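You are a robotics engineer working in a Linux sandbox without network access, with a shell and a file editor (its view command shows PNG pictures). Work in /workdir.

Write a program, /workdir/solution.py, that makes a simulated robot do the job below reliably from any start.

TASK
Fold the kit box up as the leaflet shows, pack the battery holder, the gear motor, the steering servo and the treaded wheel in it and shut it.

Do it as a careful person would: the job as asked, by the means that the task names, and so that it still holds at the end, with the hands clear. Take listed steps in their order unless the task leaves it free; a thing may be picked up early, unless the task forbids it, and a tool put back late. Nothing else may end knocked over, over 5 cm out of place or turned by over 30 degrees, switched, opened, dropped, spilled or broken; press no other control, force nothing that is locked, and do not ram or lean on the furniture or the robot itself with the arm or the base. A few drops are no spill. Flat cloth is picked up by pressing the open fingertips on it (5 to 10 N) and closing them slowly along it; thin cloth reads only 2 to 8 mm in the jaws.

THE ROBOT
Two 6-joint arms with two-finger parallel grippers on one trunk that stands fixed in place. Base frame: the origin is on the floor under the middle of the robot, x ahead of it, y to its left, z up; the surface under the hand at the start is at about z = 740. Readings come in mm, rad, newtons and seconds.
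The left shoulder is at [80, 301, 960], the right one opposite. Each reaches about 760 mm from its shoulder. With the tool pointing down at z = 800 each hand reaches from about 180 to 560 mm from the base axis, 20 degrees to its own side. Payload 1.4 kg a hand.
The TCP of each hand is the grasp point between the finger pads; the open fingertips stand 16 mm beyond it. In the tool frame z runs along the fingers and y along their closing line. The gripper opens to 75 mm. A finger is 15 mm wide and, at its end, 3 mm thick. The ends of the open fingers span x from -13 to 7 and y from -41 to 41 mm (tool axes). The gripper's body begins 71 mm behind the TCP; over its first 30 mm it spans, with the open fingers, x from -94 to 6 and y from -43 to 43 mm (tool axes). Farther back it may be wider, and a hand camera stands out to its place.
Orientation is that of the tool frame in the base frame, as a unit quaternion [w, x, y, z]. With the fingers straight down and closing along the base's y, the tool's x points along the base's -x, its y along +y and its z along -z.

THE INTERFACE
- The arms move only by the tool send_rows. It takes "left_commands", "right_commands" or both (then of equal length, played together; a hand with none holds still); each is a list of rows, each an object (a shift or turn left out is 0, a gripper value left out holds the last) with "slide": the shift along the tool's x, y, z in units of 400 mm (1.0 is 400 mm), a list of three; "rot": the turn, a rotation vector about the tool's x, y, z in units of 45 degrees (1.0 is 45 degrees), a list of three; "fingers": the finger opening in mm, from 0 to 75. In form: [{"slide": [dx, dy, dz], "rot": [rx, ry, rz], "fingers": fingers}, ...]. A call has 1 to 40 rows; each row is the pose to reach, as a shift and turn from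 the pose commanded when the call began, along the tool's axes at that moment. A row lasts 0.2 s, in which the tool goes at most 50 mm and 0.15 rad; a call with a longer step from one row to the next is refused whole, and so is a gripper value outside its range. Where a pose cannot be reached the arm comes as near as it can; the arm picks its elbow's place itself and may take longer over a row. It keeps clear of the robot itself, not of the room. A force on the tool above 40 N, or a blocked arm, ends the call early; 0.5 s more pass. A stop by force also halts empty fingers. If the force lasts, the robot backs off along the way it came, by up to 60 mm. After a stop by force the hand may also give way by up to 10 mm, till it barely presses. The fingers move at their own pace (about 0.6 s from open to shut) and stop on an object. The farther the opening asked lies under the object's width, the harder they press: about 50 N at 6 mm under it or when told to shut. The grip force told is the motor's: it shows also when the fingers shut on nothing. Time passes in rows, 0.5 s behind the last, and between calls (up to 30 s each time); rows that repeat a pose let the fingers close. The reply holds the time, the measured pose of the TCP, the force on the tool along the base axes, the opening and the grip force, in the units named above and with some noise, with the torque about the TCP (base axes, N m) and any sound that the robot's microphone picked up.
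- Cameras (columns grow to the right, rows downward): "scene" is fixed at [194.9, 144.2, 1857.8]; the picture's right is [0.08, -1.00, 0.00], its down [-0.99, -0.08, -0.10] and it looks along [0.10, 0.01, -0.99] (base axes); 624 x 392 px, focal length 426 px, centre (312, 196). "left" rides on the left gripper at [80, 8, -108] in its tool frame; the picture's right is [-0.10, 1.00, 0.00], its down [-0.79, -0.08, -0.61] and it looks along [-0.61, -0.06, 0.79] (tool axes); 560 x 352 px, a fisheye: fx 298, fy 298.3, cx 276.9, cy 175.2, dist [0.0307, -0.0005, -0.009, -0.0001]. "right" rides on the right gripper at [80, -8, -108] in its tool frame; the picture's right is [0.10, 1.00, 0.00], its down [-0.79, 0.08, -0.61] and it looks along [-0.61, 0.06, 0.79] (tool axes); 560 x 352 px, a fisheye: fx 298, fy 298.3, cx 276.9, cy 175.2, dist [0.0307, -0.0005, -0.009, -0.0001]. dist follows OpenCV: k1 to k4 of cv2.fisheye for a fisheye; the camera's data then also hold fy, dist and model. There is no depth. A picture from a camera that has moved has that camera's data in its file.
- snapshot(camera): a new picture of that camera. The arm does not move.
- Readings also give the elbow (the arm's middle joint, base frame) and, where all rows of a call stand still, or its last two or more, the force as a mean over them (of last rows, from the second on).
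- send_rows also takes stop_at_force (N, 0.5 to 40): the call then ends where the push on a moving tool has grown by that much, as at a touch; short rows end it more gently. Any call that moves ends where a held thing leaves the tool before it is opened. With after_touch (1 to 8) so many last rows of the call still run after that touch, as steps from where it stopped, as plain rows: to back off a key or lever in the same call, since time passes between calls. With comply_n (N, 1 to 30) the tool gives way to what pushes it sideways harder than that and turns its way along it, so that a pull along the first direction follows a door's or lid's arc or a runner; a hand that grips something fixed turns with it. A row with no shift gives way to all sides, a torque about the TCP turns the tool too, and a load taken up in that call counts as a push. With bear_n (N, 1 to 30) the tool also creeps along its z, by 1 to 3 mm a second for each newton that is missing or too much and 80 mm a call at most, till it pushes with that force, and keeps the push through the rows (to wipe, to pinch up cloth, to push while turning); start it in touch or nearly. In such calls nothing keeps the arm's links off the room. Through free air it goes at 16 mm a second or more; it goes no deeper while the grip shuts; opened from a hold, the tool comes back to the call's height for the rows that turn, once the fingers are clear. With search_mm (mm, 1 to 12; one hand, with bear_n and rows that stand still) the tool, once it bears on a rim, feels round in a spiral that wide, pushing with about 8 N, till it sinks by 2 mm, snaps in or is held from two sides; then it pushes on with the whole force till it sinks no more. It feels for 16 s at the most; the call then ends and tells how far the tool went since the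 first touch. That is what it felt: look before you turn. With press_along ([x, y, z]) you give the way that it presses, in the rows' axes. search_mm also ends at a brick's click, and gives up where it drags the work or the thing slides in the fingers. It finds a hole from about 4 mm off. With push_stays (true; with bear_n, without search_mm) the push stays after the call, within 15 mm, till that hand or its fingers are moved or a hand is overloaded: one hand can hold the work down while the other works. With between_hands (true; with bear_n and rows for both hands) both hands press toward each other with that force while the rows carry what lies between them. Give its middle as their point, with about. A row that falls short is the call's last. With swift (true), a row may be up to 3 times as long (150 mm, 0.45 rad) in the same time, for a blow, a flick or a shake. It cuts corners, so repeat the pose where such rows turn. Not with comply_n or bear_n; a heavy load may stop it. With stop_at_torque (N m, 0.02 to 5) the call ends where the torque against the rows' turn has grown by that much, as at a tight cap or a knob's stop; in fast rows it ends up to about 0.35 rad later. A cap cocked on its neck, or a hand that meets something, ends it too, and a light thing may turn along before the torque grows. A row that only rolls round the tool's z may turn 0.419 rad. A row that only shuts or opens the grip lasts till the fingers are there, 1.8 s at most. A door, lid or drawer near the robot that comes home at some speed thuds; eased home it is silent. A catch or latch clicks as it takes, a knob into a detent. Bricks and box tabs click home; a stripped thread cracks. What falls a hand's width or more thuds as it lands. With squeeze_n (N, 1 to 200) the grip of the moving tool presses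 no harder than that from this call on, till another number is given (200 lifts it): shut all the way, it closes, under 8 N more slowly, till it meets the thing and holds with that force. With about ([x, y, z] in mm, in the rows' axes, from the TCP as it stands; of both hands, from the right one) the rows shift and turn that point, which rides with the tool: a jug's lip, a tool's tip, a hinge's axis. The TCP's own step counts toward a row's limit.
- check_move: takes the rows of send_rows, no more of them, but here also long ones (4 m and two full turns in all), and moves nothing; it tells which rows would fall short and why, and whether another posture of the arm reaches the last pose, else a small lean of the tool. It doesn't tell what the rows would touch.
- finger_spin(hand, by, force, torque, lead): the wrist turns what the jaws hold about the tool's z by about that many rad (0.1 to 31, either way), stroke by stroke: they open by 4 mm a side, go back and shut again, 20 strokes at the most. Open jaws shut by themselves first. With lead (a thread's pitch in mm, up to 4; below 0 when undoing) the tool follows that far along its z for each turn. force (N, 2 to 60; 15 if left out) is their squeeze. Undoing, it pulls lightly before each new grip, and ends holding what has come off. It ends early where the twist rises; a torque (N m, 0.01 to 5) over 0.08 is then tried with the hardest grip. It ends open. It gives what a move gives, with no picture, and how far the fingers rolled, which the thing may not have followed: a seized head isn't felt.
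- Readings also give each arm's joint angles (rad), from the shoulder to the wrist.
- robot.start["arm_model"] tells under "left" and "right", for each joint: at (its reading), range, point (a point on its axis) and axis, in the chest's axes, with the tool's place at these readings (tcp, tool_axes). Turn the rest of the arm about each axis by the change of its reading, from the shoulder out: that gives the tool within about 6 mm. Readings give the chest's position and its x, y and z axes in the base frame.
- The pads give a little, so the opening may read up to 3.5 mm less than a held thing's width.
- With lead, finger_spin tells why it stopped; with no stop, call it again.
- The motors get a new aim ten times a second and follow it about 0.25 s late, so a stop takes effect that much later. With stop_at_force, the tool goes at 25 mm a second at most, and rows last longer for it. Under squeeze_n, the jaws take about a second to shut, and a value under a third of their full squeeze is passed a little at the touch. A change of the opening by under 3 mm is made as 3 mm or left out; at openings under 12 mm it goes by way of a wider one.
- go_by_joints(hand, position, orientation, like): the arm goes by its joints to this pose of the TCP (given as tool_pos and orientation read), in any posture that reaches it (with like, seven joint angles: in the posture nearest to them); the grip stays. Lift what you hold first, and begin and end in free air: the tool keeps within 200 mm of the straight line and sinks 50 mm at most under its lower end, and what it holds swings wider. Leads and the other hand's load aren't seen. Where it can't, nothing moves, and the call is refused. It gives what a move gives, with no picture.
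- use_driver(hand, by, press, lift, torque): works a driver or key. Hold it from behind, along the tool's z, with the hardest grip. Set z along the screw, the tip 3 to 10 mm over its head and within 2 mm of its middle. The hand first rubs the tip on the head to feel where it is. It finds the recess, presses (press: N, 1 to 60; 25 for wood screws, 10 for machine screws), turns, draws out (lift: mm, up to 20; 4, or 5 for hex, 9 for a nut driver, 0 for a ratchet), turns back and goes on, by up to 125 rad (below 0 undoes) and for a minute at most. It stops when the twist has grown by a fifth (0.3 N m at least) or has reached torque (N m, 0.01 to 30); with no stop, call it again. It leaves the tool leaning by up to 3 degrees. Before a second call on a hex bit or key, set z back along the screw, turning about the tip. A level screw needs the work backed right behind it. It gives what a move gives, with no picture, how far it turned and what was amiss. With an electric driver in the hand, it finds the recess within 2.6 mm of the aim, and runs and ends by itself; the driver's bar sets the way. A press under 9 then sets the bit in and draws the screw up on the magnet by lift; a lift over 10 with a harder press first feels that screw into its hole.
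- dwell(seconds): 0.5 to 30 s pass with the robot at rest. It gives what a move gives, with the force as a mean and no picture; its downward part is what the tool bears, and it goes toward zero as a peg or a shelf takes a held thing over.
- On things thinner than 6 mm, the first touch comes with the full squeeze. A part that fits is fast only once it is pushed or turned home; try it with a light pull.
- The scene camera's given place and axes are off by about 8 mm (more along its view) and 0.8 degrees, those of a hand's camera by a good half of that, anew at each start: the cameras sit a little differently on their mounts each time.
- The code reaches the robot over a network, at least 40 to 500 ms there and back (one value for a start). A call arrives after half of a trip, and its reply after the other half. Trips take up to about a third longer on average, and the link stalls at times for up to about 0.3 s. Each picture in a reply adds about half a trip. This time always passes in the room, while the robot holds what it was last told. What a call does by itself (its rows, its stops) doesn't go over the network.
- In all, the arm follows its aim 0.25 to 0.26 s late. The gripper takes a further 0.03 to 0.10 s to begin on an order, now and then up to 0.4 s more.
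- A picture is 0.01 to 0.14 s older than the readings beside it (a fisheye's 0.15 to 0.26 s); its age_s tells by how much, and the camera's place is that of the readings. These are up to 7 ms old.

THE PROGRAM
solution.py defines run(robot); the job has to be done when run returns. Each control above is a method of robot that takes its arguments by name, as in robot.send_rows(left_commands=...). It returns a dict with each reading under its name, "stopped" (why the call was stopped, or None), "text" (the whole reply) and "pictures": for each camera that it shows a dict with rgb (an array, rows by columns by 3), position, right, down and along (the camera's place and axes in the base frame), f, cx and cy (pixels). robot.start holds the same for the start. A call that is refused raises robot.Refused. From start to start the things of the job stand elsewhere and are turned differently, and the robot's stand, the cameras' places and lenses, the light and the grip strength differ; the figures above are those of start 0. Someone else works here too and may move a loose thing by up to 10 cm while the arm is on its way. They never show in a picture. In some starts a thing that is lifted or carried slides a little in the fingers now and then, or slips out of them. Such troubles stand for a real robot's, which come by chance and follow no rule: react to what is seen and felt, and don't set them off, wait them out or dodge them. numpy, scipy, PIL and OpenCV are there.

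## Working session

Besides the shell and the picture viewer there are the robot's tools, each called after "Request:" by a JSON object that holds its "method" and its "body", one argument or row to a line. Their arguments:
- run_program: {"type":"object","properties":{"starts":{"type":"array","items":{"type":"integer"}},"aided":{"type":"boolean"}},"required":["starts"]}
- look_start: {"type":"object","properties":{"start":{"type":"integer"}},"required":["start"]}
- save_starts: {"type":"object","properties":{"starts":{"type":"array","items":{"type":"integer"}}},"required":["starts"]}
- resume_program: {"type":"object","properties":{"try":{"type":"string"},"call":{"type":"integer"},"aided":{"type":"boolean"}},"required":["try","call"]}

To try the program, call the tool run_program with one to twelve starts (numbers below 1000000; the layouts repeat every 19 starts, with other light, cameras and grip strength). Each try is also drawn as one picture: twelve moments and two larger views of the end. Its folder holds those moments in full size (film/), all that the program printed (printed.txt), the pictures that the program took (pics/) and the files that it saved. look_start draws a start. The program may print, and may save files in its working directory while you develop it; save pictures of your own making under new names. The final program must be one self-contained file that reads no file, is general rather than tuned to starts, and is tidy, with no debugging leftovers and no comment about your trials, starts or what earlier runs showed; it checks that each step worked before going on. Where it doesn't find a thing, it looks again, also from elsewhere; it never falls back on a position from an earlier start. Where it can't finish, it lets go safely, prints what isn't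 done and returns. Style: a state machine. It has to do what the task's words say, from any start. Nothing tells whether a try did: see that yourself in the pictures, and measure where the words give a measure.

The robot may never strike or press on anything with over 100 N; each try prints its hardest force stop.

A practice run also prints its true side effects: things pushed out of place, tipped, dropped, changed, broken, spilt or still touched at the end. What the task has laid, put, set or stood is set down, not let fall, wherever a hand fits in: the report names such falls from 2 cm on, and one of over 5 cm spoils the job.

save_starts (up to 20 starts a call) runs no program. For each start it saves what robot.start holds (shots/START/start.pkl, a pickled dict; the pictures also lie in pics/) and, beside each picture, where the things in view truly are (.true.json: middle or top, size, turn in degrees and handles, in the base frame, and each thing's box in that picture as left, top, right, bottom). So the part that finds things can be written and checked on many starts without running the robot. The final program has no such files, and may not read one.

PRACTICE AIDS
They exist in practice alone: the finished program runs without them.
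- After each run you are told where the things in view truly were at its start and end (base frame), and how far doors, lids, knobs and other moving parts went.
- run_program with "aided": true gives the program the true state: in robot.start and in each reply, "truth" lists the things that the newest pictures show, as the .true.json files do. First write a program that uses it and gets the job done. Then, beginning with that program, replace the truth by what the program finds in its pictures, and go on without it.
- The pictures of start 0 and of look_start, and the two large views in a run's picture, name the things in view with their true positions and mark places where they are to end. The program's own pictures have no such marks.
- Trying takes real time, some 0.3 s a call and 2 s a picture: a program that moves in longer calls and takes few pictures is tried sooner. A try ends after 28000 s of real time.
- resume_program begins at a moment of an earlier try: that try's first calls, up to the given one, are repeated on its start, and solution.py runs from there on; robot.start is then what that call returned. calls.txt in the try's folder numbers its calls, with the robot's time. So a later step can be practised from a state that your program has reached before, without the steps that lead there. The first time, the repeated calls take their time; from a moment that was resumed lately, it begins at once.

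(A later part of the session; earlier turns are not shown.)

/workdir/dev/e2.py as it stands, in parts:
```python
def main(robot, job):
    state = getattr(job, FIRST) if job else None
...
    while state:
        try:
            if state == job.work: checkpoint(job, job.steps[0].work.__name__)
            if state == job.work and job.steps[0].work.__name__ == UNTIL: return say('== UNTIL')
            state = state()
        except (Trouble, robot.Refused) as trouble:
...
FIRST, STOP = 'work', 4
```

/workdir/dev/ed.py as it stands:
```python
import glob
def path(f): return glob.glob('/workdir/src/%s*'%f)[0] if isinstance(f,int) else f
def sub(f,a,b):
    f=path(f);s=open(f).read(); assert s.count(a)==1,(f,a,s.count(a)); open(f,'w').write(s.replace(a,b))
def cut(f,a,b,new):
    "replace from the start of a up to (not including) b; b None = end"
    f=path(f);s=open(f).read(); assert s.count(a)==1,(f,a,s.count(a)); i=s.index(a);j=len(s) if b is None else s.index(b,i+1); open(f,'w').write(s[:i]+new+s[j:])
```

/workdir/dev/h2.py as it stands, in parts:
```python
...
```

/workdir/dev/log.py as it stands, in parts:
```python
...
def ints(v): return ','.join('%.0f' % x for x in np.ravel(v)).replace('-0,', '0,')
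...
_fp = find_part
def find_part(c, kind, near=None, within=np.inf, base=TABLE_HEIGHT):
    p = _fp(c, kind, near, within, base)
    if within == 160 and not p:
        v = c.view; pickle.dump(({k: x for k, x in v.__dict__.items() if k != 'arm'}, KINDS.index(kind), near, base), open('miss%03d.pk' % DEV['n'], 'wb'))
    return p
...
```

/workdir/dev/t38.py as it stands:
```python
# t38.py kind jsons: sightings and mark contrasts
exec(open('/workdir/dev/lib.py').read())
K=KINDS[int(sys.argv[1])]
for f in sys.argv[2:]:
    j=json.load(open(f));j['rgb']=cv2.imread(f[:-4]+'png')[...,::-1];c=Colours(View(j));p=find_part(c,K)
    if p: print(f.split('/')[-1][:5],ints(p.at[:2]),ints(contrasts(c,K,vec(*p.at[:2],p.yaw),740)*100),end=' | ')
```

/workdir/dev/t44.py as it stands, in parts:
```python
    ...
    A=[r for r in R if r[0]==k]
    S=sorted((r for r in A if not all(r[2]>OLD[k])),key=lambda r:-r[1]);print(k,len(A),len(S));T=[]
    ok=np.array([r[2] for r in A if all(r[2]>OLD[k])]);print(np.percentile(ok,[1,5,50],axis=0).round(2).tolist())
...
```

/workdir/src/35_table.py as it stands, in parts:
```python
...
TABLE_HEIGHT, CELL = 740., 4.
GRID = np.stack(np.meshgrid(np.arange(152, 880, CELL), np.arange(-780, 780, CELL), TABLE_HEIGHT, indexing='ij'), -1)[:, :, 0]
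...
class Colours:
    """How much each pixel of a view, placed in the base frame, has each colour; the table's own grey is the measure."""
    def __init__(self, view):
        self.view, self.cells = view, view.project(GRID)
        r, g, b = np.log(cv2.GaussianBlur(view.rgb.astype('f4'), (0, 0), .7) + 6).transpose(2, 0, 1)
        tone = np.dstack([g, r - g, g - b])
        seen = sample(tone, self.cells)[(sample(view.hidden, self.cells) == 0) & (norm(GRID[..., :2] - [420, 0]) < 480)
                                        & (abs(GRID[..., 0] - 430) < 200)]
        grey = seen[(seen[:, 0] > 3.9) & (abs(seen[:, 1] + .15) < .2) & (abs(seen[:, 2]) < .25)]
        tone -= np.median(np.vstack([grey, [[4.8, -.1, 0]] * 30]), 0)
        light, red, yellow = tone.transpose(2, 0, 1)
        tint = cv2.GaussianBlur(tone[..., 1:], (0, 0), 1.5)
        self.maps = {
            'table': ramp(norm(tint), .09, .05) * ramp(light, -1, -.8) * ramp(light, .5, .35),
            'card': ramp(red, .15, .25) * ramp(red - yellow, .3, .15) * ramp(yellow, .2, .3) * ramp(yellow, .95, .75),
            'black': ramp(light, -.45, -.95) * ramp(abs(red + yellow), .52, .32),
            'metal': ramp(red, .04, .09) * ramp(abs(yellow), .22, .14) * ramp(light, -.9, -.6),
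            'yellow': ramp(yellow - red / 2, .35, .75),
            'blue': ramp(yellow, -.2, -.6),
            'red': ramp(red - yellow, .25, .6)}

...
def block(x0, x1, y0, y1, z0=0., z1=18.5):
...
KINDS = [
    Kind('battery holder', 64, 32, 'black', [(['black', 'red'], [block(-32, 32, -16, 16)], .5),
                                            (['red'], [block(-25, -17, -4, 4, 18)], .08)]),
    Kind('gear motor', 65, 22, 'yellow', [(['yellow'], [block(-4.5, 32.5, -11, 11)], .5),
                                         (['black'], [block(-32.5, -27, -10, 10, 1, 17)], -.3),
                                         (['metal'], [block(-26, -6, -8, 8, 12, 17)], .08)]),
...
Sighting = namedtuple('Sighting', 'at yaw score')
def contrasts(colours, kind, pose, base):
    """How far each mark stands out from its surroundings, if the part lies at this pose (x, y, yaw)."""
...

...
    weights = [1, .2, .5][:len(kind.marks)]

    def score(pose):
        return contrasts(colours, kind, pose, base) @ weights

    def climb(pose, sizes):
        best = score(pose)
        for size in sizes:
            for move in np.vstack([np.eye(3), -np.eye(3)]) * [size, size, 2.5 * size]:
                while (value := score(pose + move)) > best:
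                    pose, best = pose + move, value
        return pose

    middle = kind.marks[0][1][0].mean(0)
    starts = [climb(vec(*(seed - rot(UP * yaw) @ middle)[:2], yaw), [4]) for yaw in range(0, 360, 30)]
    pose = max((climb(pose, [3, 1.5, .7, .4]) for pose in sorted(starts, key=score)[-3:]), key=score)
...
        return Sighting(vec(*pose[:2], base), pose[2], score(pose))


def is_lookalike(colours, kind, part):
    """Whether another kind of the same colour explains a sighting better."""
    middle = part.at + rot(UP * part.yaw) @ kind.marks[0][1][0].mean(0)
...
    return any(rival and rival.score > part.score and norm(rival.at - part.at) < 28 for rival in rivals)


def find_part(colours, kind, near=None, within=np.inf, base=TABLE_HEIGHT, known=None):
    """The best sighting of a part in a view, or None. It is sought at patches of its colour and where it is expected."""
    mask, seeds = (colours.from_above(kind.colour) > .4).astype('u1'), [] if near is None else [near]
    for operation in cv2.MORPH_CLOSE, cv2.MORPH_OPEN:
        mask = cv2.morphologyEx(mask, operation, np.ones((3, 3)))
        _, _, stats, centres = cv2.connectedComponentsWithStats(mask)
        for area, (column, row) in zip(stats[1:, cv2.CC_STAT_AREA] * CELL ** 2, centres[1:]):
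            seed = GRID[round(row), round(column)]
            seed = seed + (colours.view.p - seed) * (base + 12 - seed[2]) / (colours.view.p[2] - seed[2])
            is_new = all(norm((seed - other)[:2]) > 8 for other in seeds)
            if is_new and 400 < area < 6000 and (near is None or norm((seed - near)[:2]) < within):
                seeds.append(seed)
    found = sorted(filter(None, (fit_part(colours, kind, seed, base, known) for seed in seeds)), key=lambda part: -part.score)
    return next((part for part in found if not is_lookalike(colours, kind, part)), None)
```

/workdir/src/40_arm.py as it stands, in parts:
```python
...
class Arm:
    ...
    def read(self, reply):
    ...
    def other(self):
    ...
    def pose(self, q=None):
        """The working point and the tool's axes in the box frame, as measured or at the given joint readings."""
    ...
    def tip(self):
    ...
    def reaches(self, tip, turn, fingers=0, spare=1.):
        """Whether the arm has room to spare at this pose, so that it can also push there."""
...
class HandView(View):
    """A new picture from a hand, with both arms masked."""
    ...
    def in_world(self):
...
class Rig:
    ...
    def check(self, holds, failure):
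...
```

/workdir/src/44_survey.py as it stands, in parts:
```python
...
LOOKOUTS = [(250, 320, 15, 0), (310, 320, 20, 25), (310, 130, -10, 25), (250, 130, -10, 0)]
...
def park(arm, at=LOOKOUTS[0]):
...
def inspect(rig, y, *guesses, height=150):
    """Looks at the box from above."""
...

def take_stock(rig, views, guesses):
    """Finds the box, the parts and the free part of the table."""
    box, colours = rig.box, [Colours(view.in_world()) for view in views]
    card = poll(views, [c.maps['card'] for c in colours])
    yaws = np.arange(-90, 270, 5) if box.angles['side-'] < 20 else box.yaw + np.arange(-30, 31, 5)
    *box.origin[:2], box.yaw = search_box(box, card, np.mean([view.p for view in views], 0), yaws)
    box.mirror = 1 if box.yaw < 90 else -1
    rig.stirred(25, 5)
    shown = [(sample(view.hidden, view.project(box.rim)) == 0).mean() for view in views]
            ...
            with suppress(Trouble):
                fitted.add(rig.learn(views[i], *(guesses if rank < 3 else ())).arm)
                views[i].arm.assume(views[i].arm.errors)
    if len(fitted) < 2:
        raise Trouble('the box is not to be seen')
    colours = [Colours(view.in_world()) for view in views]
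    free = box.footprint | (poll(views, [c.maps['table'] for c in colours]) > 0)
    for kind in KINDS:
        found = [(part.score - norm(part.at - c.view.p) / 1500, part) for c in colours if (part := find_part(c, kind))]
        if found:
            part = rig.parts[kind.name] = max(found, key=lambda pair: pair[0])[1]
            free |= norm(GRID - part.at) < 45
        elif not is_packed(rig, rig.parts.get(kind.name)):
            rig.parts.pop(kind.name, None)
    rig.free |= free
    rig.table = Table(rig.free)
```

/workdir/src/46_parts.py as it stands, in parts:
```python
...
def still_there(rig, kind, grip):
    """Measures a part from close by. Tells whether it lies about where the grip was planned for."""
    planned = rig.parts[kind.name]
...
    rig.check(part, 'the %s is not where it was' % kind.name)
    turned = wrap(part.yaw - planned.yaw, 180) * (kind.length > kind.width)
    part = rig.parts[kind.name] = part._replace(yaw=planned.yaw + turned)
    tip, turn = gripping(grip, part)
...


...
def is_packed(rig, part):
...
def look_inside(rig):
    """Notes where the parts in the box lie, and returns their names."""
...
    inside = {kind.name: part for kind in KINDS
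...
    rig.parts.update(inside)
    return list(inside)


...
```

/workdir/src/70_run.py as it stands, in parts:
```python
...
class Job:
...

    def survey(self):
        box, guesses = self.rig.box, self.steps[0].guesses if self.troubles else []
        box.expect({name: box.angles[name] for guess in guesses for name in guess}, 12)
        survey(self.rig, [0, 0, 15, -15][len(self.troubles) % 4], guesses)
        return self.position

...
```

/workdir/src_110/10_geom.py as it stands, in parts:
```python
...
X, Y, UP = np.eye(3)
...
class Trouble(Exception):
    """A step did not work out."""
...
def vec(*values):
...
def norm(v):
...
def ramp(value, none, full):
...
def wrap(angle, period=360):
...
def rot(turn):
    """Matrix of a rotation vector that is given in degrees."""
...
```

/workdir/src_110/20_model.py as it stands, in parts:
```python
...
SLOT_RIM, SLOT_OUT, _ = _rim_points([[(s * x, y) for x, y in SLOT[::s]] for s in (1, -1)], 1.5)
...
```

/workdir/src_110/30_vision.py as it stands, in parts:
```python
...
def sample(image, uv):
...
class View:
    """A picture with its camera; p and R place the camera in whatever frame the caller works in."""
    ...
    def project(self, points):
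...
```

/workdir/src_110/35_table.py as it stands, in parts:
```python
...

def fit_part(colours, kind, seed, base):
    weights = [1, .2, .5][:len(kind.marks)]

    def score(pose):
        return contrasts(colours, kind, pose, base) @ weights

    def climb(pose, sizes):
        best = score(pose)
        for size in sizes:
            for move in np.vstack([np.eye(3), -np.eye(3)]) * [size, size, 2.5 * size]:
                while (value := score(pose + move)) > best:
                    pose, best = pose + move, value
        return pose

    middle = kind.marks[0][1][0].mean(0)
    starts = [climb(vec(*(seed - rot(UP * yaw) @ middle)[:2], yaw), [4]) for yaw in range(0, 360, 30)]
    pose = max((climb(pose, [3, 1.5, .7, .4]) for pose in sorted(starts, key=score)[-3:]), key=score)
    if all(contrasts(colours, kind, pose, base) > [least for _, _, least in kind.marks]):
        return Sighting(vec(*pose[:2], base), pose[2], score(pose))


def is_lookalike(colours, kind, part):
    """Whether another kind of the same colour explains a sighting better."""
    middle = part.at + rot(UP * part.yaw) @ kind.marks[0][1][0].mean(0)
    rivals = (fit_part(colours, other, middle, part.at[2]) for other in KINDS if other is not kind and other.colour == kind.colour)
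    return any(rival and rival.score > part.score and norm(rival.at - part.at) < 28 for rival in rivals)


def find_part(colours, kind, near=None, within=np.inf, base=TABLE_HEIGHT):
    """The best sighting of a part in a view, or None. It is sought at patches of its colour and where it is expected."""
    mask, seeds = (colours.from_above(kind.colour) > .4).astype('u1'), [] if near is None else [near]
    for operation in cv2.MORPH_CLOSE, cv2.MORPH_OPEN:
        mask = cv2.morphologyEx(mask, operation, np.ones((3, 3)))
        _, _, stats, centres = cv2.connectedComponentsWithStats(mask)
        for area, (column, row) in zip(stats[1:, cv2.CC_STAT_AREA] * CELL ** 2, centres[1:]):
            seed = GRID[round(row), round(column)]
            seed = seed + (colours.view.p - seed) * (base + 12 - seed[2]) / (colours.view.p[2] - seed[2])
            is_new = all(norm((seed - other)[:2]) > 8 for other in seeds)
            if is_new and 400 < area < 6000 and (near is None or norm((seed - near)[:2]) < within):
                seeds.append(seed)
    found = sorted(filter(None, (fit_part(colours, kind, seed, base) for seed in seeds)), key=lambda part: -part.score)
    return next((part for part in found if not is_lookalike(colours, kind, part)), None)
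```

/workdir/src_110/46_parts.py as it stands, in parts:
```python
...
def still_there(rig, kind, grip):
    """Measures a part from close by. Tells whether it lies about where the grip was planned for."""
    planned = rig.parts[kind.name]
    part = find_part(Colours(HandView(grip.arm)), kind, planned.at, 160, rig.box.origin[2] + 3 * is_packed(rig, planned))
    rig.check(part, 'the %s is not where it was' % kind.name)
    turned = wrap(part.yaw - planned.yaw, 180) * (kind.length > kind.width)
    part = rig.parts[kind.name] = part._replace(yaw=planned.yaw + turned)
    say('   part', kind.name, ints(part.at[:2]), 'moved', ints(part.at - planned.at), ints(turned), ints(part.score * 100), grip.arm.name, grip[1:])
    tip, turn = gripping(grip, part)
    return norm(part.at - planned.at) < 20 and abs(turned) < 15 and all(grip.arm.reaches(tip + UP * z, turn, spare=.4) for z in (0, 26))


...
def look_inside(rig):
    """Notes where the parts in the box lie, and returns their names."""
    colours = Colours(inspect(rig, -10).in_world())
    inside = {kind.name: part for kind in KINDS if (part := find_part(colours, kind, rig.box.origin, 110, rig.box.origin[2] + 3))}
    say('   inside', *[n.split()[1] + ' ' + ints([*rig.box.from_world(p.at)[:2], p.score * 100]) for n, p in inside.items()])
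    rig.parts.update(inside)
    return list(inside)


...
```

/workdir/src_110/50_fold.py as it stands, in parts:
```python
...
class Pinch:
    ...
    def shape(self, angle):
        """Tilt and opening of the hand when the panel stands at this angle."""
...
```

```bash
cd /workdir && export OMP_NUM_THREADS=1 OPENBLAS_NUM_THREADS=1 && python3 - <<'E'
exec(open('dev/ed.py').read())
sub(35,"""def fit_part(colours, kind, seed, base):
    weights""",'''def fit_part(colours, kind, seed, base, known=None):
    """The sighting that fits best round a seed, or None. Where the part is known to have been, weaker marks will do."""
    weights''')
sub(35,"""    if all(contrasts(colours, kind, pose, base) > [least for _, _, least in kind.marks]):
""","""    share = .7 if known and norm(pose[:2] - known.at[:2]) < 35 else 1
    if all(contrasts(colours, kind, pose, base) > [share * least for _, _, least in kind.marks]):
""")
sub(35,"""    rivals = (fit_part(colours, other, middle, part.at[2]) for other in KINDS if other is not kind and other.colour == kind.colour)
""","""    others = [other for other in KINDS if other is not kind and other.colour == kind.colour]
    rivals = (fit_part(colours, other, middle, part.at[2]) for other in others)
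""")
sub(35,"within=np.inf, base=TABLE_HEIGHT):","within=np.inf, base=TABLE_HEIGHT, known=None):")
sub(35,"(fit_part(colours, kind, seed, base) for seed in seeds)","(fit_part(colours, kind, seed, base, known) for seed in seeds)")
sub(46,"""    part = find_part(Colours(HandView(grip.arm)), kind, planned.at, 160, rig.box.origin[2] + 3 * is_packed(rig, planned))
""","""    base = rig.box.origin[2] + 3 * is_packed(rig, planned)
    part = find_part(Colours(HandView(grip.arm)), kind, planned.at, 160, base, planned)
""")
sub(46,"""    return norm(part.at - planned.at) < 20 and abs(turned) < 15 and all(grip.arm.reaches(tip + UP * z, turn, spare=.4) for z in (0, 26))
""","""    is_in_reach = all(grip.arm.reaches(tip + UP * z, turn, spare=.4) for z in (0, 26))
    return norm(part.at - planned.at) < 20 and abs(turned) < 15 and is_in_reach
""")
sub(46,"""    colours = Colours(inspect(rig, -10).in_world())
    inside = {kind.name: part for kind in KINDS if (part := find_part(colours, kind, rig.box.origin, 110, rig.box.origin[2] + 3))}
""","""    colours, middle = Colours(inspect(rig, -10).in_world()), rig.box.origin
    inside = {kind.name: part for kind in KINDS
              if (part := find_part(colours, kind, middle, 110, middle[2] + 3, rig.parts.get(kind.name)))}
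""")
E
sed -n 66,76p dev/log.py; awk 'length>130{print FILENAME": "FNR": "length}' src/*.py
cat > /tmp/t.py <<'E'
exec(open('/workdir/dev/lib.py').read())
for n in '026_right 057_left 090_left 118_left'.split():
    f='runs/111_start111/pics/%s.json'%n
    j=json.load(open(f));j['rgb']=cv2.imread(f[:-4]+'png')[...,::-1];c=Colours(View(j));k=Sighting(vec(568,-36,740),0,0)
    p=find_part(c,KINDS[0],k.at,160,740,k);print(n,p and (p,ints(100*contrasts(c,KINDS[0],vec(*p.at[:2],p.yaw),740))))
E
python3 /tmp/t.py; for s in 114 115 116; do cat runs/111_start$s/printed.txt; grep -n -i "stop" runs/111_start$s/calls.txt | head -3 | cut -c1-250; done
```

```text
            say('L%d' % DEV['n'], arm.name[0], caller(), '%d/%.2f/%.0f' % (fit.agreeing, fit.share, fit.cost), 'd' + ints(t - t0), 'r' + ints(unrot(R @ R0.T)), 'boxerr' + ints(np.r_[b.origin[:2], b.yaw] - TRUE['box'][[0, 1, 3]]) if 'box' in TRUE else 'box' + ints([*b.origin[:2], b.yaw]),
                *['%s %.0f~%.0f(%s)' % (short(n), fit.angles[n], d, ints(TRUE.get(n, []))) for n, d in fit.doubt.items() if n in big or abs(fit.angles[n] - TRUE.get(n, fit.angles[n])) > 4])
_fp = find_part
def find_part(c, kind, near=None, within=np.inf, base=TABLE_HEIGHT):
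    p = _fp(c, kind, near, within, base)
    if within == 160 and not p:
        v = c.view; pickle.dump(({k: x for k, x in v.__dict__.items() if k != 'arm'}, KINDS.index(kind), near, base), open('miss%03d.pk' % DEV['n'], 'wb'))
    return p
_se, _st, _li, _fs = Rig.search, still_there, look_inside, find_station
def dsearch(rig, view, g):
    fit = _se(rig, view, g); rig.seen = view, fit; return fit
026_right (Sighting(at=array([573.8, -28.1, 740. ]), yaw=np.float64(130.0), score=np.float64(0.6755850443593477)), '51,83')
057_left (Sighting(at=array([567.2, -36.3, 740. ]), yaw=np.float64(160.0), score=np.float64(0.6032565256886836)), '45,78')
090_left (Sighting(at=array([574.9, -28.2, 740. ]), yaw=np.float64(133.5), score=np.float64(0.6632191998516725)), '51,79')
118_left (Sighting(at=array([566.8, -35.1, 740. ]), yaw=np.float64(157.5), score=np.float64(0.6057564825237162)), '46,71')
Trouble while folding the sides up: a move was cut short.
The box is folded, packed and shut.
Trouble while folding the sides up: a move was cut short.
The box is folded, packed and shut.
Trouble while packing the parts: the battery holder is not where it was.
The box is folded, packed and shut.
```

```bash
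cd /workdir && export OMP_NUM_THREADS=1 OPENBLAS_NUM_THREADS=1 && sed -i 's/^def find_part(c, kind, near=None, within=np.inf, base=TABLE_HEIGHT):/def find_part(c, kind, near=None, within=np.inf, base=TABLE_HEIGHT, known=None):/; s/p = _fp(c, kind, near, within, base)/p = _fp(c, kind, near, within, base, known)/' dev/log.py && cat > /tmp/t.py <<'E'
exec(open('/workdir/dev/lib.py').read())
rows=[]
for n in '026_right 057_left 090_left'.split():
    f='runs/111_start111/pics/%s.json'%n
    j=json.load(open(f));im=cv2.imread(f[:-4]+'png');j['rgb']=im[...,::-1];v=View(j);c=Colours(v);k=Sighting(vec(568,-36,740),0,0)
    p=find_part(c,KINDS[0],k.at,160,740,k)
    u=v.project(p.at[None]+UP*10)[0]
    m=cv2.cvtColor((c.maps['black']*255).astype('u1'),cv2.COLOR_GRAY2BGR)
    o=im.copy();cv2.polylines(o,[cv2.convexHull(v.project(KINDS[0].marks[0][1][0]@rot(UP*p.yaw).T+p.at).astype('i4'))],True,(0,255,0))
    g=np.log(cv2.GaussianBlur(im.astype('f4'),(0,0),.7)+6)[...,1]
    print(n,p.yaw,g[int(u[1]),int(u[0])-60:int(u[0])+61:8].round(1), np.log(im[int(u[1]),int(u[0])-18]+6.).round(2).tolist())
    rows.append(np.hstack([cv2.resize(cv2.getRectSubPix(x,(160,110),tuple(map(float,u))),None,fx=2,fy=2) for x in (im,m,o)]))
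cv2.imwrite('view/b.png',np.vstack(rows))
E
python3 /tmp/t.py
```

```text
026_right 130.0 [4.5 4.4 4.3 4.1 3.3 3.3 4.  3.2 3.3 3.3 3.6 3.8 4.1 4.2 4.2 4.2] [3.18, 3.26, 3.26]
057_left 160.0 [4.6 4.4 4.4 4.4 4.1 3.3 3.3 4.6 3.2 3.3 3.2 3.5 3.8 4.  4.2 4.2] [3.22, 3.3, 3.3]
090_left 133.5 [4.5 4.5 4.4 3.4 3.4 3.9 4.4 3.3 3.3 3.7 3.7 4.  4.2 4.3 4.3 4.3] [4.81, 4.83, 4.82]
```

View /workdir/view/b.png

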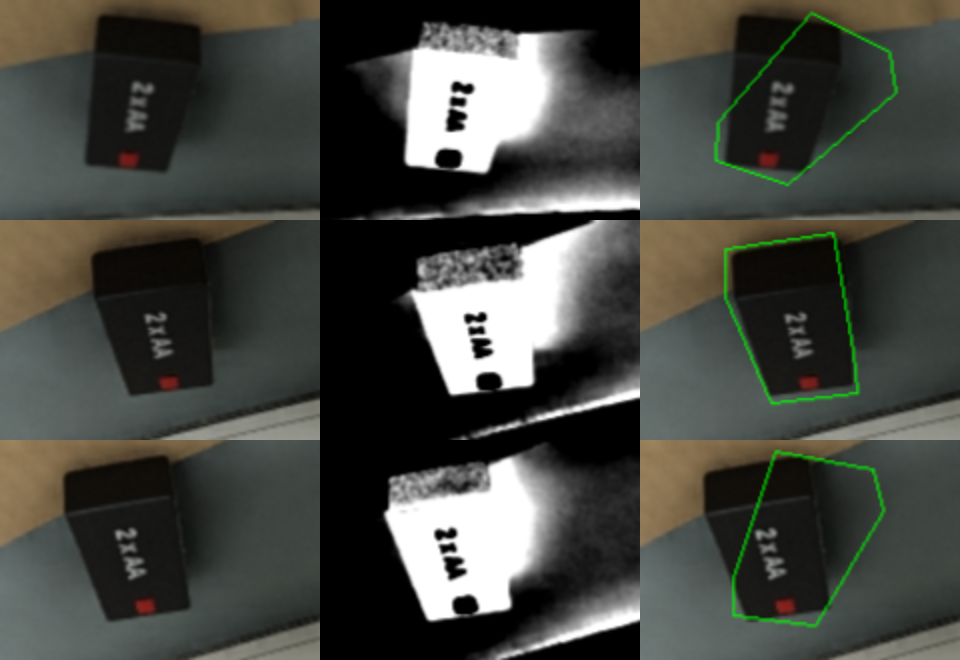

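```bash
cd /workdir && export OMP_NUM_THREADS=1 OPENBLAS_NUM_THREADS=1 && cat > dev/t45.py <<'E'
# variants of the black map, judged by how well the fitted outline lies on edges
exec(open('/workdir/dev/lib.py').read())
from multiprocessing import Pool
OLD,R=pickle.load(open('/tmp/t43.pk','rb'))
K=int(sys.argv[1])
KINDS[K]=KINDS[K]._replace(marks=[(m[0],m[1],m[2]*.5) for m in KINDS[K].marks])
def tones(c):
    v=c.view;r,g,b=np.log(cv2.GaussianBlur(v.rgb.astype('f4'),(0,0),.7)+6).transpose(2,0,1)
    tone=np.dstack([g,r-g,g-b])
    seen=sample(tone,c.cells)[(sample(v.hidden,c.cells)==0)&(norm(GRID[...,:2]-[420,0])<480)&(abs(GRID[...,0]-430)<200)]
    grey=seen[(seen[:,0]>3.9)&(abs(seen[:,1]+.15)<.2)&(abs(seen[:,2])<.25)]
    tone-=np.median(np.vstack([grey,[[4.8,-.1,0]]*30]),0)
    return tone
VAR=[lambda l,r,y,t:ramp(l,-.45,-.95)*ramp(abs(r+y),.52,.32),
     lambda l,r,y,t:ramp(l,-.45,-.95)*ramp(abs(r+y)-.3*ramp(l,-1.1,-1.6),.52,.32),
     lambda l,r,y,t:ramp(l,-.45,-1.3)*ramp(abs(r+y)-.3*ramp(l,-1.1,-1.6),.52,.32),
     lambda l,r,y,t:ramp(l+.4*ramp(t[...,0],.07,.02),-.45,-.95)*ramp(abs(r+y)-.3*ramp(l,-1.1,-1.6),.52,.32),
     lambda l,r,y,t:ramp(l+.4*ramp(t[...,0],.07,.02),-.4,-1.1)*ramp(abs(r+y)-.3*ramp(l,-1.1,-1.6),.52,.32)]
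def one(f):
    j=json.load(open(f));im=cv2.imread(f[:-4]+'png');j['rgb']=im[...,::-1];v=View(j);c=Colours(v);out=[]
    p0=find_part(c,KINDS[K])
    if not p0 or norm(p0.at-v.p)>330: return
    T=tones(c);t=cv2.GaussianBlur(T[...,1:],(0,0),1.5)
    for fn in VAR:
        c.maps['black']=fn(*T.transpose(2,0,1),t)
        p=fit_part(c,KINDS[K],p0.at,740)
        if not p: out.append(None);continue
        u=v.project(p0.at[None]+UP*10)[0];s=int(298*50/norm(p0.at-v.p))
        o=im.copy();cv2.polylines(o,[cv2.convexHull(v.project(KINDS[K].marks[0][1][0]@rot(UP*p.yaw).T+p.at).round().astype('i4'))],True,(0,255,0))
        out.append((tuple(p),contrasts(c,KINDS[K],vec(*p.at[:2],p.yaw),740),cv2.resize(cv2.getRectSubPix(o,(2*s,2*s),tuple(map(float,u))),(72,72),interpolation=cv2.INTER_AREA)))
    return f,out
if __name__=='__main__':
    fs=sorted({r[3] for r in R if r[0]==K and r[1]>.56}|set(glob.glob('runs/111_start111/pics/0[259][067]_*.json')))
    with Pool(2) as P: Q=[r for r in P.imap(one,fs) if r and all(r[1])]
    C=np.array([[o[1][0] for o in q[1]] for q in Q]);print(len(Q));print(np.percentile(C,[0,2,10,50],axis=0).round(2).tolist())
    dis=[max(abs(wrap(a[0][1]-b[0][1],180))*(K==0)+2*norm(a[0][0]-b[0][0]) for a in q[1] for b in q[1]) for q in Q]
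    o=np.argsort(dis)[::-1][:16];print([int(dis[i]) for i in o])
    cv2.imwrite('view/b.png',np.hstack([np.vstack([x[2] for x in Q[i][1]]) for i in o]))
E
time python3 dev/t45.py 0
```

```text
70
[[0.45, 0.51, 0.45, 0.57, 0.51], [0.48, 0.57, 0.53, 0.59, 0.57], [0.61, 0.62, 0.57, 0.66, 0.63], [0.77, 0.74, 0.66, 0.76, 0.73]]
[40, 38, 17, 13, 11, 10, 7, 5, 4, 4, 4, 3, 3, 3, 3, 3]
real	1m3.830s
user	2m3.854s
sys	0m1.722s
```

View /workdir/view/b.png

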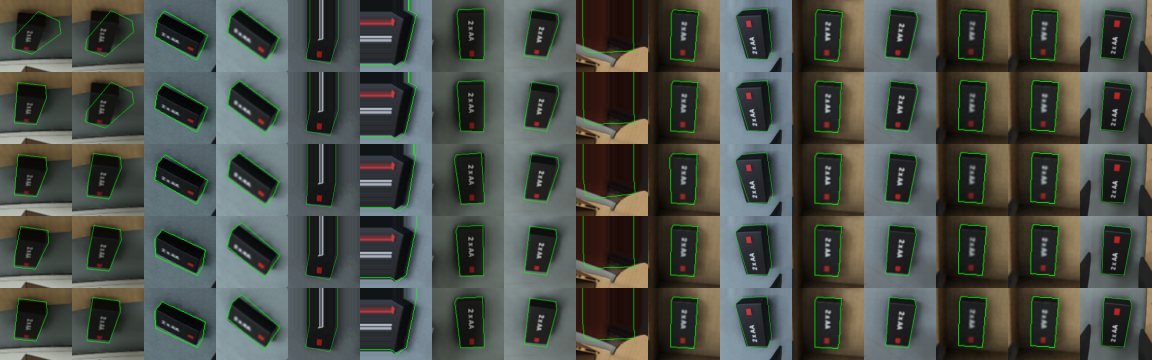

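```bash
cd /workdir && export OMP_NUM_THREADS=1 OPENBLAS_NUM_THREADS=1 && python3 dev/t45.py 3 && cp view/b.png view/c.png && python3 - <<'E'
exec(open('dev/ed.py').read())
sub(35,"""        self.maps = {
""","""        # A shadow keeps the table's tint, and a black face next to card takes on some of its brown.
        shade, glow = .4 * ramp(tint[..., 0], .07, .02), .3 * ramp(light, -1.1, -1.6)
        self.maps = {
""")
sub(35,"ramp(light, -.45, -.95) * ramp(abs(red + yellow), .52, .32)","ramp(light + shade, -.45, -.95) * ramp(abs(red + yellow) - glow, .52, .32)")
E
python3 dev/t43.py && sed -e 's/if not all(r\[2\]>OLD\[k\])),key=lambda r:-r\[1\])/if all(r[2]>OLD[k])),key=lambda r:r[1])/' dev/t44.py > dev/t46.py && python3 dev/t46.py && python3 -c "
import cv2,numpy as np
a,b=cv2.imread('view/b.png'),cv2.imread('view/c.png');b=np.vstack([b[:72],b[216:288]])[:,:a.shape[1]];cv2.imwrite('view/b.png',np.vstack([a,b]))"
```

```text
49
[[0.28, 0.29, 0.26, 0.28, 0.27], [0.54, 0.53, 0.56, 0.58, 0.57], [0.61, 0.63, 0.65, 0.65, 0.65], [0.82, 0.82, 0.81, 0.82, 0.82]]
[16, 12, 5, 5, 3, 3, 2, 2, 2, 2, 2, 2, 1, 1, 1, 1]
984
0 459 359
[[0.5, 0.18], [0.52, 0.52], [0.64, 0.79]]
1 445 403
[[0.51, -0.05, 0.11], [0.53, 0.0, 0.19], [0.69, 0.26, 0.37]]
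2 436 409
[[0.46], [0.51], [0.61]]
3 411 397
[[0.43, 0.27, 0.25], [0.51, 0.39, 0.29], [0.72, 0.71, 0.4]]
```

View /workdir/view/b.png

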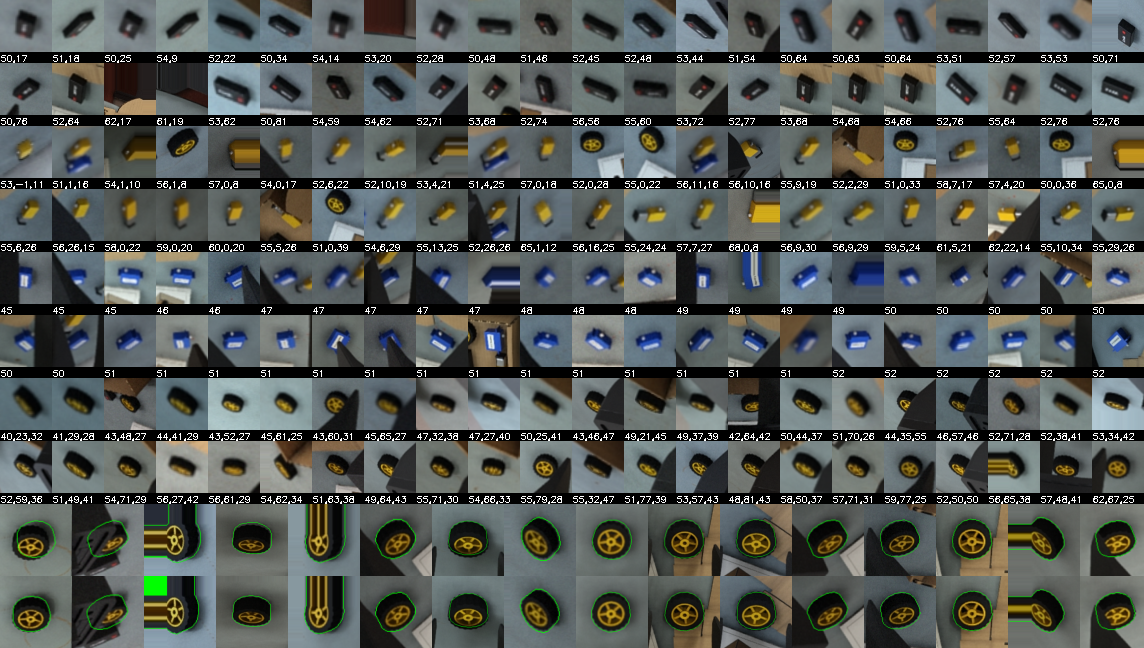

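```bash
cd /workdir && export OMP_NUM_THREADS=1 OPENBLAS_NUM_THREADS=1 && python3 - <<'E'
exec(open('dev/ed.py').read())
cut(35,"def is_lookalike","def find_part",'''def is_lookalike(colours, kind, part):
    """Whether another kind of the same colour explains a sighting better."""
    def patch(kind, part):
        return part.at + rot(UP * part.yaw) @ kind.marks[0][1][0].mean(0)

    middle = patch(kind, part)
    others = [other for other in KINDS if other is not kind and other.colour == kind.colour]
    rivals = ((other, fit_part(colours, other, middle, part.at[2])) for other in others)
    return any(rival and rival.score > part.score and norm(patch(other, rival) - middle) < 28 for other, rival in rivals)


''')
sub(35,"[block(-32, 32, -16, 16)], .5)","[block(-32, 32, -16, 16)], .45)")
E
cat > dev/t47.py <<'E'
# the survey's choice per run
exec(open('/workdir/dev/lib.py').read())
from multiprocessing import Pool
def one(d):
    cs=[]
    for f in sorted(glob.glob(d+'/pics/*_[lr]*.json'))[2:10]:
        j=json.load(open(f));j['rgb']=cv2.imread(f[:-4]+'png')[...,::-1];cs.append(Colours(View(j)))
    out=[]
    for K in KINDS:
        F=sorted(((p.score-norm(p.at-c.view.p)/1500,p.at) for c in cs if (p:=find_part(c,K))),key=lambda x:-x[0])
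        if not F: out.append(K.name+' NONE');continue
        ag=[norm(a-F[0][1])<70 for s,a in F]
        if sum(ag)<3 or not all(ag): out.append('%s best %.2f %s n%d'%(K.name[:5],F[0][0],ints(F[0][1][:2]),sum(ag))+''.join(' /%.2f %s'%(s,ints(a[:2])) for (s,a),g in zip(F,ag) if not g))
    return d,out
if __name__=='__main__':
    ds=[d for d in sorted(glob.glob('runs/1[01]*_start*')) if glob.glob(d+'/pics/00[3-6]_l*.json') and len(glob.glob(d+'/pics/0[012]*.json'))>10];print(len(ds))
    with Pool(2) as P:
        for d,o in P.imap(one,ds):
            if o: print(d[5:],' | '.join(o)[:200])
E
time python3 dev/t47.py | head -60
```

```text
55
101_start19 steer best 0.23 617,444 n4 /0.03 546,390 /0.00 546,402
101_start20 tread best 0.87 222,-342 n2
101_start25 steer best 0.38 354,451 n4 /0.02 353,377
101_start26 steer best 0.29 678,291 n3 /0.10 610,266
101_start30 steer best 0.41 349,405 n3 /0.21 395,510 /0.15 388,485
101_start37 steer best 0.21 608,329 n3 /0.10 679,384
102_start20 tread best 0.87 222,-341 n2
102_start21 batte best 0.49 587,-470 n4 /0.08 526,-418
102_start31 batte best 0.64 465,-404 n4 /0.25 518,-458
102_start33 batte best 0.41 492,-489 n3 /-0.00 583,-559 /-0.02 558,-550 | steer best 0.36 582,241 n3 /0.15 537,181
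103_start20 tread best 0.87 222,-342 n2
104_start20 tread best 0.87 222,-341 n2
105_start39 tread best 0.76 210,-342 n2
105_start41 batte best 0.55 422,-414 n4 /0.20 459,-526 /0.13 449,-506 | tread best 0.67 583,-342 n3 /0.55 668,-462
105_start43 gear  best 0.74 482,416 n4 /0.41 491,492 /0.39 493,507 | steer best 0.37 506,281 n4 /0.16 520,367 /0.12 513,357
105_start48 batte best 0.46 270,78 n1 /0.09 633,-177 | gear  best 0.76 402,411 n4 /0.48 440,497 | steer best 0.24 598,404 n4 /0.04 663,484
105_start55 gear  best 0.85 486,176 n2 /0.57 517,245 /0.53 513,-61 | steer best 0.40 213,354 n1 /0.04 242,446
105_start56 steer best 0.16 600,335 n3 /0.03 671,388
106_start56 steer best 0.15 600,335 n3 /0.02 665,387
106_start58 tread best 0.82 211,-343 n2
106_start62 gear  best 0.72 481,411 n4 /0.40 486,507 /0.39 489,504 | steer best 0.35 502,277 n4 /0.14 510,368
106_start64 gear  best 0.86 317,432 n3 /0.27 290,362 | steer best 0.31 676,280 n3 /0.11 570,232 /0.09 607,244
106_start67 batte best 0.43 691,-196 n1 /0.31 273,81 | gear  best 0.86 401,412 n4 /0.47 436,484 /0.42 444,516 | steer best 0.23 611,407 n4 /-0.03 677,503
106_start70 gear  best 0.84 432,428 n4 /0.24 399,351 /0.21 403,357
109_start58 tread best 0.82 211,-342 n2
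109_start79 batte best 0.55 419,-413 n4 /0.27 468,-523 /0.26 459,-507 | tread best 0.64 582,-342 n3 /0.50 676,-457
109_start87 steer best 0.38 340,404 n3 /0.21 396,493 /0.20 389,464
109_start90 batte best 0.35 506,-492 n3 /-0.07 604,-591 /-0.08 576,-577 | gear  best 0.79 495,289 n5 /0.24 463,218 | steer best 0.33 598,234 n3 /0.01 559,172
110_start77 tread best 0.79 220,-345 n2
110_start81 gear  best 0.71 488,412 n4 /0.38 496,504 /0.36 490,484 | steer best 0.35 509,275 n4 /0.18 523,367 /0.13 514,352 | tread best 0.78 668,-320 n3 /0.56 666,-392
110_start93 gear  best 0.80 492,187 n3 /0.47 513,-45 | steer best 0.41 217,359 n1
111_start100 gear  best 0.77 481,406 n4 /0.35 510,506 /0.34 500,480 | steer best 0.38 500,276 n4 /0.15 525,348 /0.11 531,367 | tread best 0.73 673,-326 n3 /0.55 659,-404
111_start101 batte best 0.45 565,-61 n6 /0.32 546,8 /0.28 534,7 | tread best 0.75 547,-146 n4 /0.39 513,-77
111_start106 steer best 0.42 351,411 n3 /0.17 395,481 /0.16 406,509
111_start115 tread best 0.90 214,-339 n2
111_start116 batte best 0.39 574,-478 n5 /0.11 519,-423
111_start117 batte best 0.59 434,-414 n3 /0.22 469,-525 /0.16 458,-508 | tread best 0.71 595,-342 n4 /0.49 678,-461 /0.38 656,-438
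real	1m51.575s
user	3m39.954s
sys	0m1.042s
```

```bash
cd /workdir && export OMP_NUM_THREADS=1 OPENBLAS_NUM_THREADS=1 && for d in 105_start48 106_start67; do python3 dev/t38.py 0 $(ls runs/$d/pics/*_[lr]*.json | sed -n 1,12p); echo; done; python3 dev/mo.py b 4 0.55 1 $(ls runs/105_start48/pics/*_[lr]*.png | sed -n 3,10p)
```

```text
012_l 633,-177 47,62 | 017_r 270,78 68,20 | 027_r 641,-196 76,82 | 
017_r 273,81 54,19 | 019_r 691,-196 70,63 | 025_r 647,-190 81,55 | 
```

View /workdir/view/b.png

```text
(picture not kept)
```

```bash
cd /workdir && export OMP_NUM_THREADS=1 OPENBLAS_NUM_THREADS=1 && grep -n "to be seen\|failed_grips" src/*.py | cut -c1-170; grep -n "class Rig" -A14 src/40_arm.py; grep -n "def bring_to_station" -A32 src/47_plan.py
```

```text
src/40_arm.py:369:        self.parts, self.failed_grips, self.free = {}, [], np.zeros(GRID.shape[:2], 'u1')
src/44_survey.py:60:        raise Trouble('the box is not to be seen')
src/46_parts.py:77:                failures = 30 * rig.failed_grips.count((kind.name, arm, tilt))
src/46_parts.py:145:            rig.failed_grips.append((kind.name, grip.arm, grip.tilt))
src/46_parts.py:237:        rig.check(kind.name in rig.parts, 'the %s is not to be seen' % kind.name)
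src/47_plan.py:76:        rig.check(kind.name in rig.parts, 'the %s is not to be seen' % kind.name)
363:class Rig:
364-    """The robot with its cameras. A Kalman filter tracks the box's place and the hidden errors of both arms."""
365-    heard, caution = '', 0
366-
367-    def __init__(self, robot):
368-        self.robot, self.box, self.table = robot, Box(), Table(np.ones(GRID.shape[:2]))
369-        self.parts, self.failed_grips, self.free = {}, [], np.zeros(GRID.shape[:2], 'u1')
370-        self.arms = [Arm(self, name, robot.start) for name in ('left', 'right')]
371-        self.spread = np.diag(np.r_[15, 15, 1.5, 2, [.7, 1, 1.5, 3, 1.5, 1.5, 6, 6, 4] * 2] ** 2.)
372-
373-    @property
374-    def rear(self):
375-        """The arm on the lid's side."""
376-        return self.arms[self.box.mirror < 0]
377-
63:def bring_to_station(rig, coming):
64-    """Clears the parts out of the way of the coming steps and slides the box to where the next ones have room."""
65-    box, plans = rig.box, []
66-    for station, group in groupby((step for step in coming if step.station), lambda step: step.station):
67-        plans.append(find_station(plans[-1][0] if plans else rig, [step.work for step in group], station))
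68-    area, goal, works = np.max([rehearsal.area for rehearsal, _ in plans], 0), plans[0][0].box.place, plans[0][1]
69-    opened = plans[-1][0].box
70-    opened.expect(AJAR)
71-
72-    def clear_of_lid(grip, part):
73-        return has_room(grip, part, OPEN, raised_card(opened), 15)
74-
75-    for kind in KINDS:
76-        rig.check(kind.name in rig.parts, 'the %s is not to be seen' % kind.name)
77-    for kind, _ in loose_parts(rig):
78-        part = rig.parts[kind.name]
79-        if distance_to(area, top_of(kind, part)).min() < 8:
80-            lay_aside(rig, kind, area, clear_of_lid)
81-        elif not any(clear_of_lid(grip, part) for grip in grips(rig, kind, part, True)):
82-            move_aside(rig, kind, area, clear_of_lid)
83-    lag = vec(0, 0, 3)
84-    for tries in range(7):
85-        if apart(goal, box.place) < 18 + 4 * tries and rehearse(rig, box.place, works, 1 - tries / 6):
86-            return
87-        way = (goal - box.place) * min(1, 190 / (apart(goal, box.place) + 1))
88-        aim = drag(rig, box.place + way + np.clip(way, -lag, lag))
89-        lag = np.minimum(abs(aim - box.place), [20, 20, 6])
90-    raise Trouble('the box does not slide to its place')
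91-
92-
```

```bash
cd /workdir && export OMP_NUM_THREADS=1 OPENBLAS_NUM_THREADS=1 && python3 - <<'E'
exec(open('dev/ed.py').read())
sub(35,"[(['black', 'red'], [block(-32, 32, -16, 16)], .45)","[(['black'], [block(-32, 32, -16, 16)], .42)")
sub(35,"""        shade, glow = .4 * ramp(tint[..., 0], .07, .02), .3 * ramp(light, -1.1, -1.6)
""","""        shade, glow = .4 * ramp(tint[..., 0], .07, .02), .3 * ramp(light, -1.1, -1.6) * ramp(tint @ [1, -1], .4, .25)
""")
sub(40,"self.parts, self.failed_grips, self.free = {}, [], np","self.parts, self.failed_grips, self.misses, self.free = {}, [], [], np")
cut(44,"def survey(","def take_stock",'''def survey(rig, swings, guesses):
    """Looks over the table with both hands till all parts are found. Each round's poses are turned and raised by a swing."""
    rig.parts = {name: part for name, part in rig.parts.items() if is_packed(rig, part)}
    for arm in sorted(rig.arms, key=lambda arm: -arm.tip[2]):
        park(arm)
    for swing in swings:
        take_stock(rig, [HandView(park(arm, (x, y, yaw + swing, tilt, 230 + swing)))
                         for arm in rig.arms for x, y, yaw, tilt in LOOKOUTS[::-1]], guesses)
        if len(rig.parts) == len(KINDS):
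            return


def credibility(rig, kind, part, view):
    """Far sightings count less, and so do those at places where a close look has found nothing."""
    misses = sum(name == kind.name and norm(at - part.at) < 60 for name, at in rig.misses)
    return part.score - norm(part.at - view.p) / 1500 - .25 * misses


''')
sub(44,"[(part.score - norm(part.at - c.view.p) / 1500, part) for","[(credibility(rig, kind, part, c.view), part) for")
sub(44,"""        elif not is_packed(rig, rig.parts.get(kind.name)):
            rig.parts.pop(kind.name, None)
""","")
sub(46,"""    rig.check(part, 'the %s is not where it was' % kind.name)
""","""    if not part:
        rig.misses.append((kind.name, planned.at))
        raise Trouble('the %s is not where it was' % kind.name)
""")
sub(70,"[0, 0, 15, -15][len(self.troubles) % 4]","np.roll([0, 15, -15], min(0, 1 - len(self.troubles)))")
E
grep -n "def check" -A4 src/*.py | cut -c1-150; grep -n "survey" dev/e2.py dev/log.py dev/h2.py | cut -c1-160; python3 dev/t47.py | grep -o "^[0-9_a-z]* batte[^|]*" | head -30;  python3 dev/t43.py && python3 dev/t46.py | head -2 && cp view/b.png view/c.png && python3 dev/t44.py >/dev/null && python3 -c "
import cv2,numpy as np
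a,b=cv2.imread('view/c.png'),cv2.imread('view/b.png');cv2.imwrite('view/b.png',np.vstack([a[:252],b[:126]]))"
```

```text
src/40_arm.py:416:    def check(self, holds, failure):
src/40_arm.py-417-        if not holds:
src/40_arm.py-418-            raise Trouble(failure)
src/40_arm.py-419-
src/40_arm.py-420-    def stirred(self, shift=6., turn=2.):
--
src/47_plan.py:31:    def check(self, holds, failure):
src/47_plan.py-32-        pass
src/47_plan.py-33-
src/47_plan.py-34-
src/47_plan.py-35-def rehearse(rig, place, works, caution):
dev/e2.py:3:    DEV['job'] = job = job or Job(robot); state = state or job.survey; n = 0; job.steps = STEPS[-len(job.steps):]
102_start21 batte best 0.42 586,-469 n4 /0.04 527,-418
102_start31 batte best 0.60 465,-404 n4 /0.21 518,-458
102_start33 batte best 0.38 491,-489 n3 /-0.01 583,-559 /-0.04 558,-550 
105_start41 batte best 0.51 421,-414 n3 /0.16 455,-518 /0.09 449,-506 
105_start48 batte best 0.05 633,-177 n1 
106_start61 batte best 0.23 611,-407 n2
106_start67 batte best 0.37 691,-196 n1 
109_start79 batte best 0.51 419,-413 n4 /0.23 468,-523 /0.21 458,-505 
109_start90 batte best 0.30 507,-490 n3 /-0.08 604,-591 /-0.09 576,-576 
111_start101 batte best 0.41 565,-61 n6 /0.29 546,8 /0.25 534,7 
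111_start116 batte best 0.30 576,-478 n4 /0.09 519,-423
111_start117 batte best 0.55 434,-414 n3 /0.18 469,-525 /0.11 457,-507 
984
0 410 385
[[0.43, 0.13], [0.45, 0.47], [0.59, 0.78]]
```

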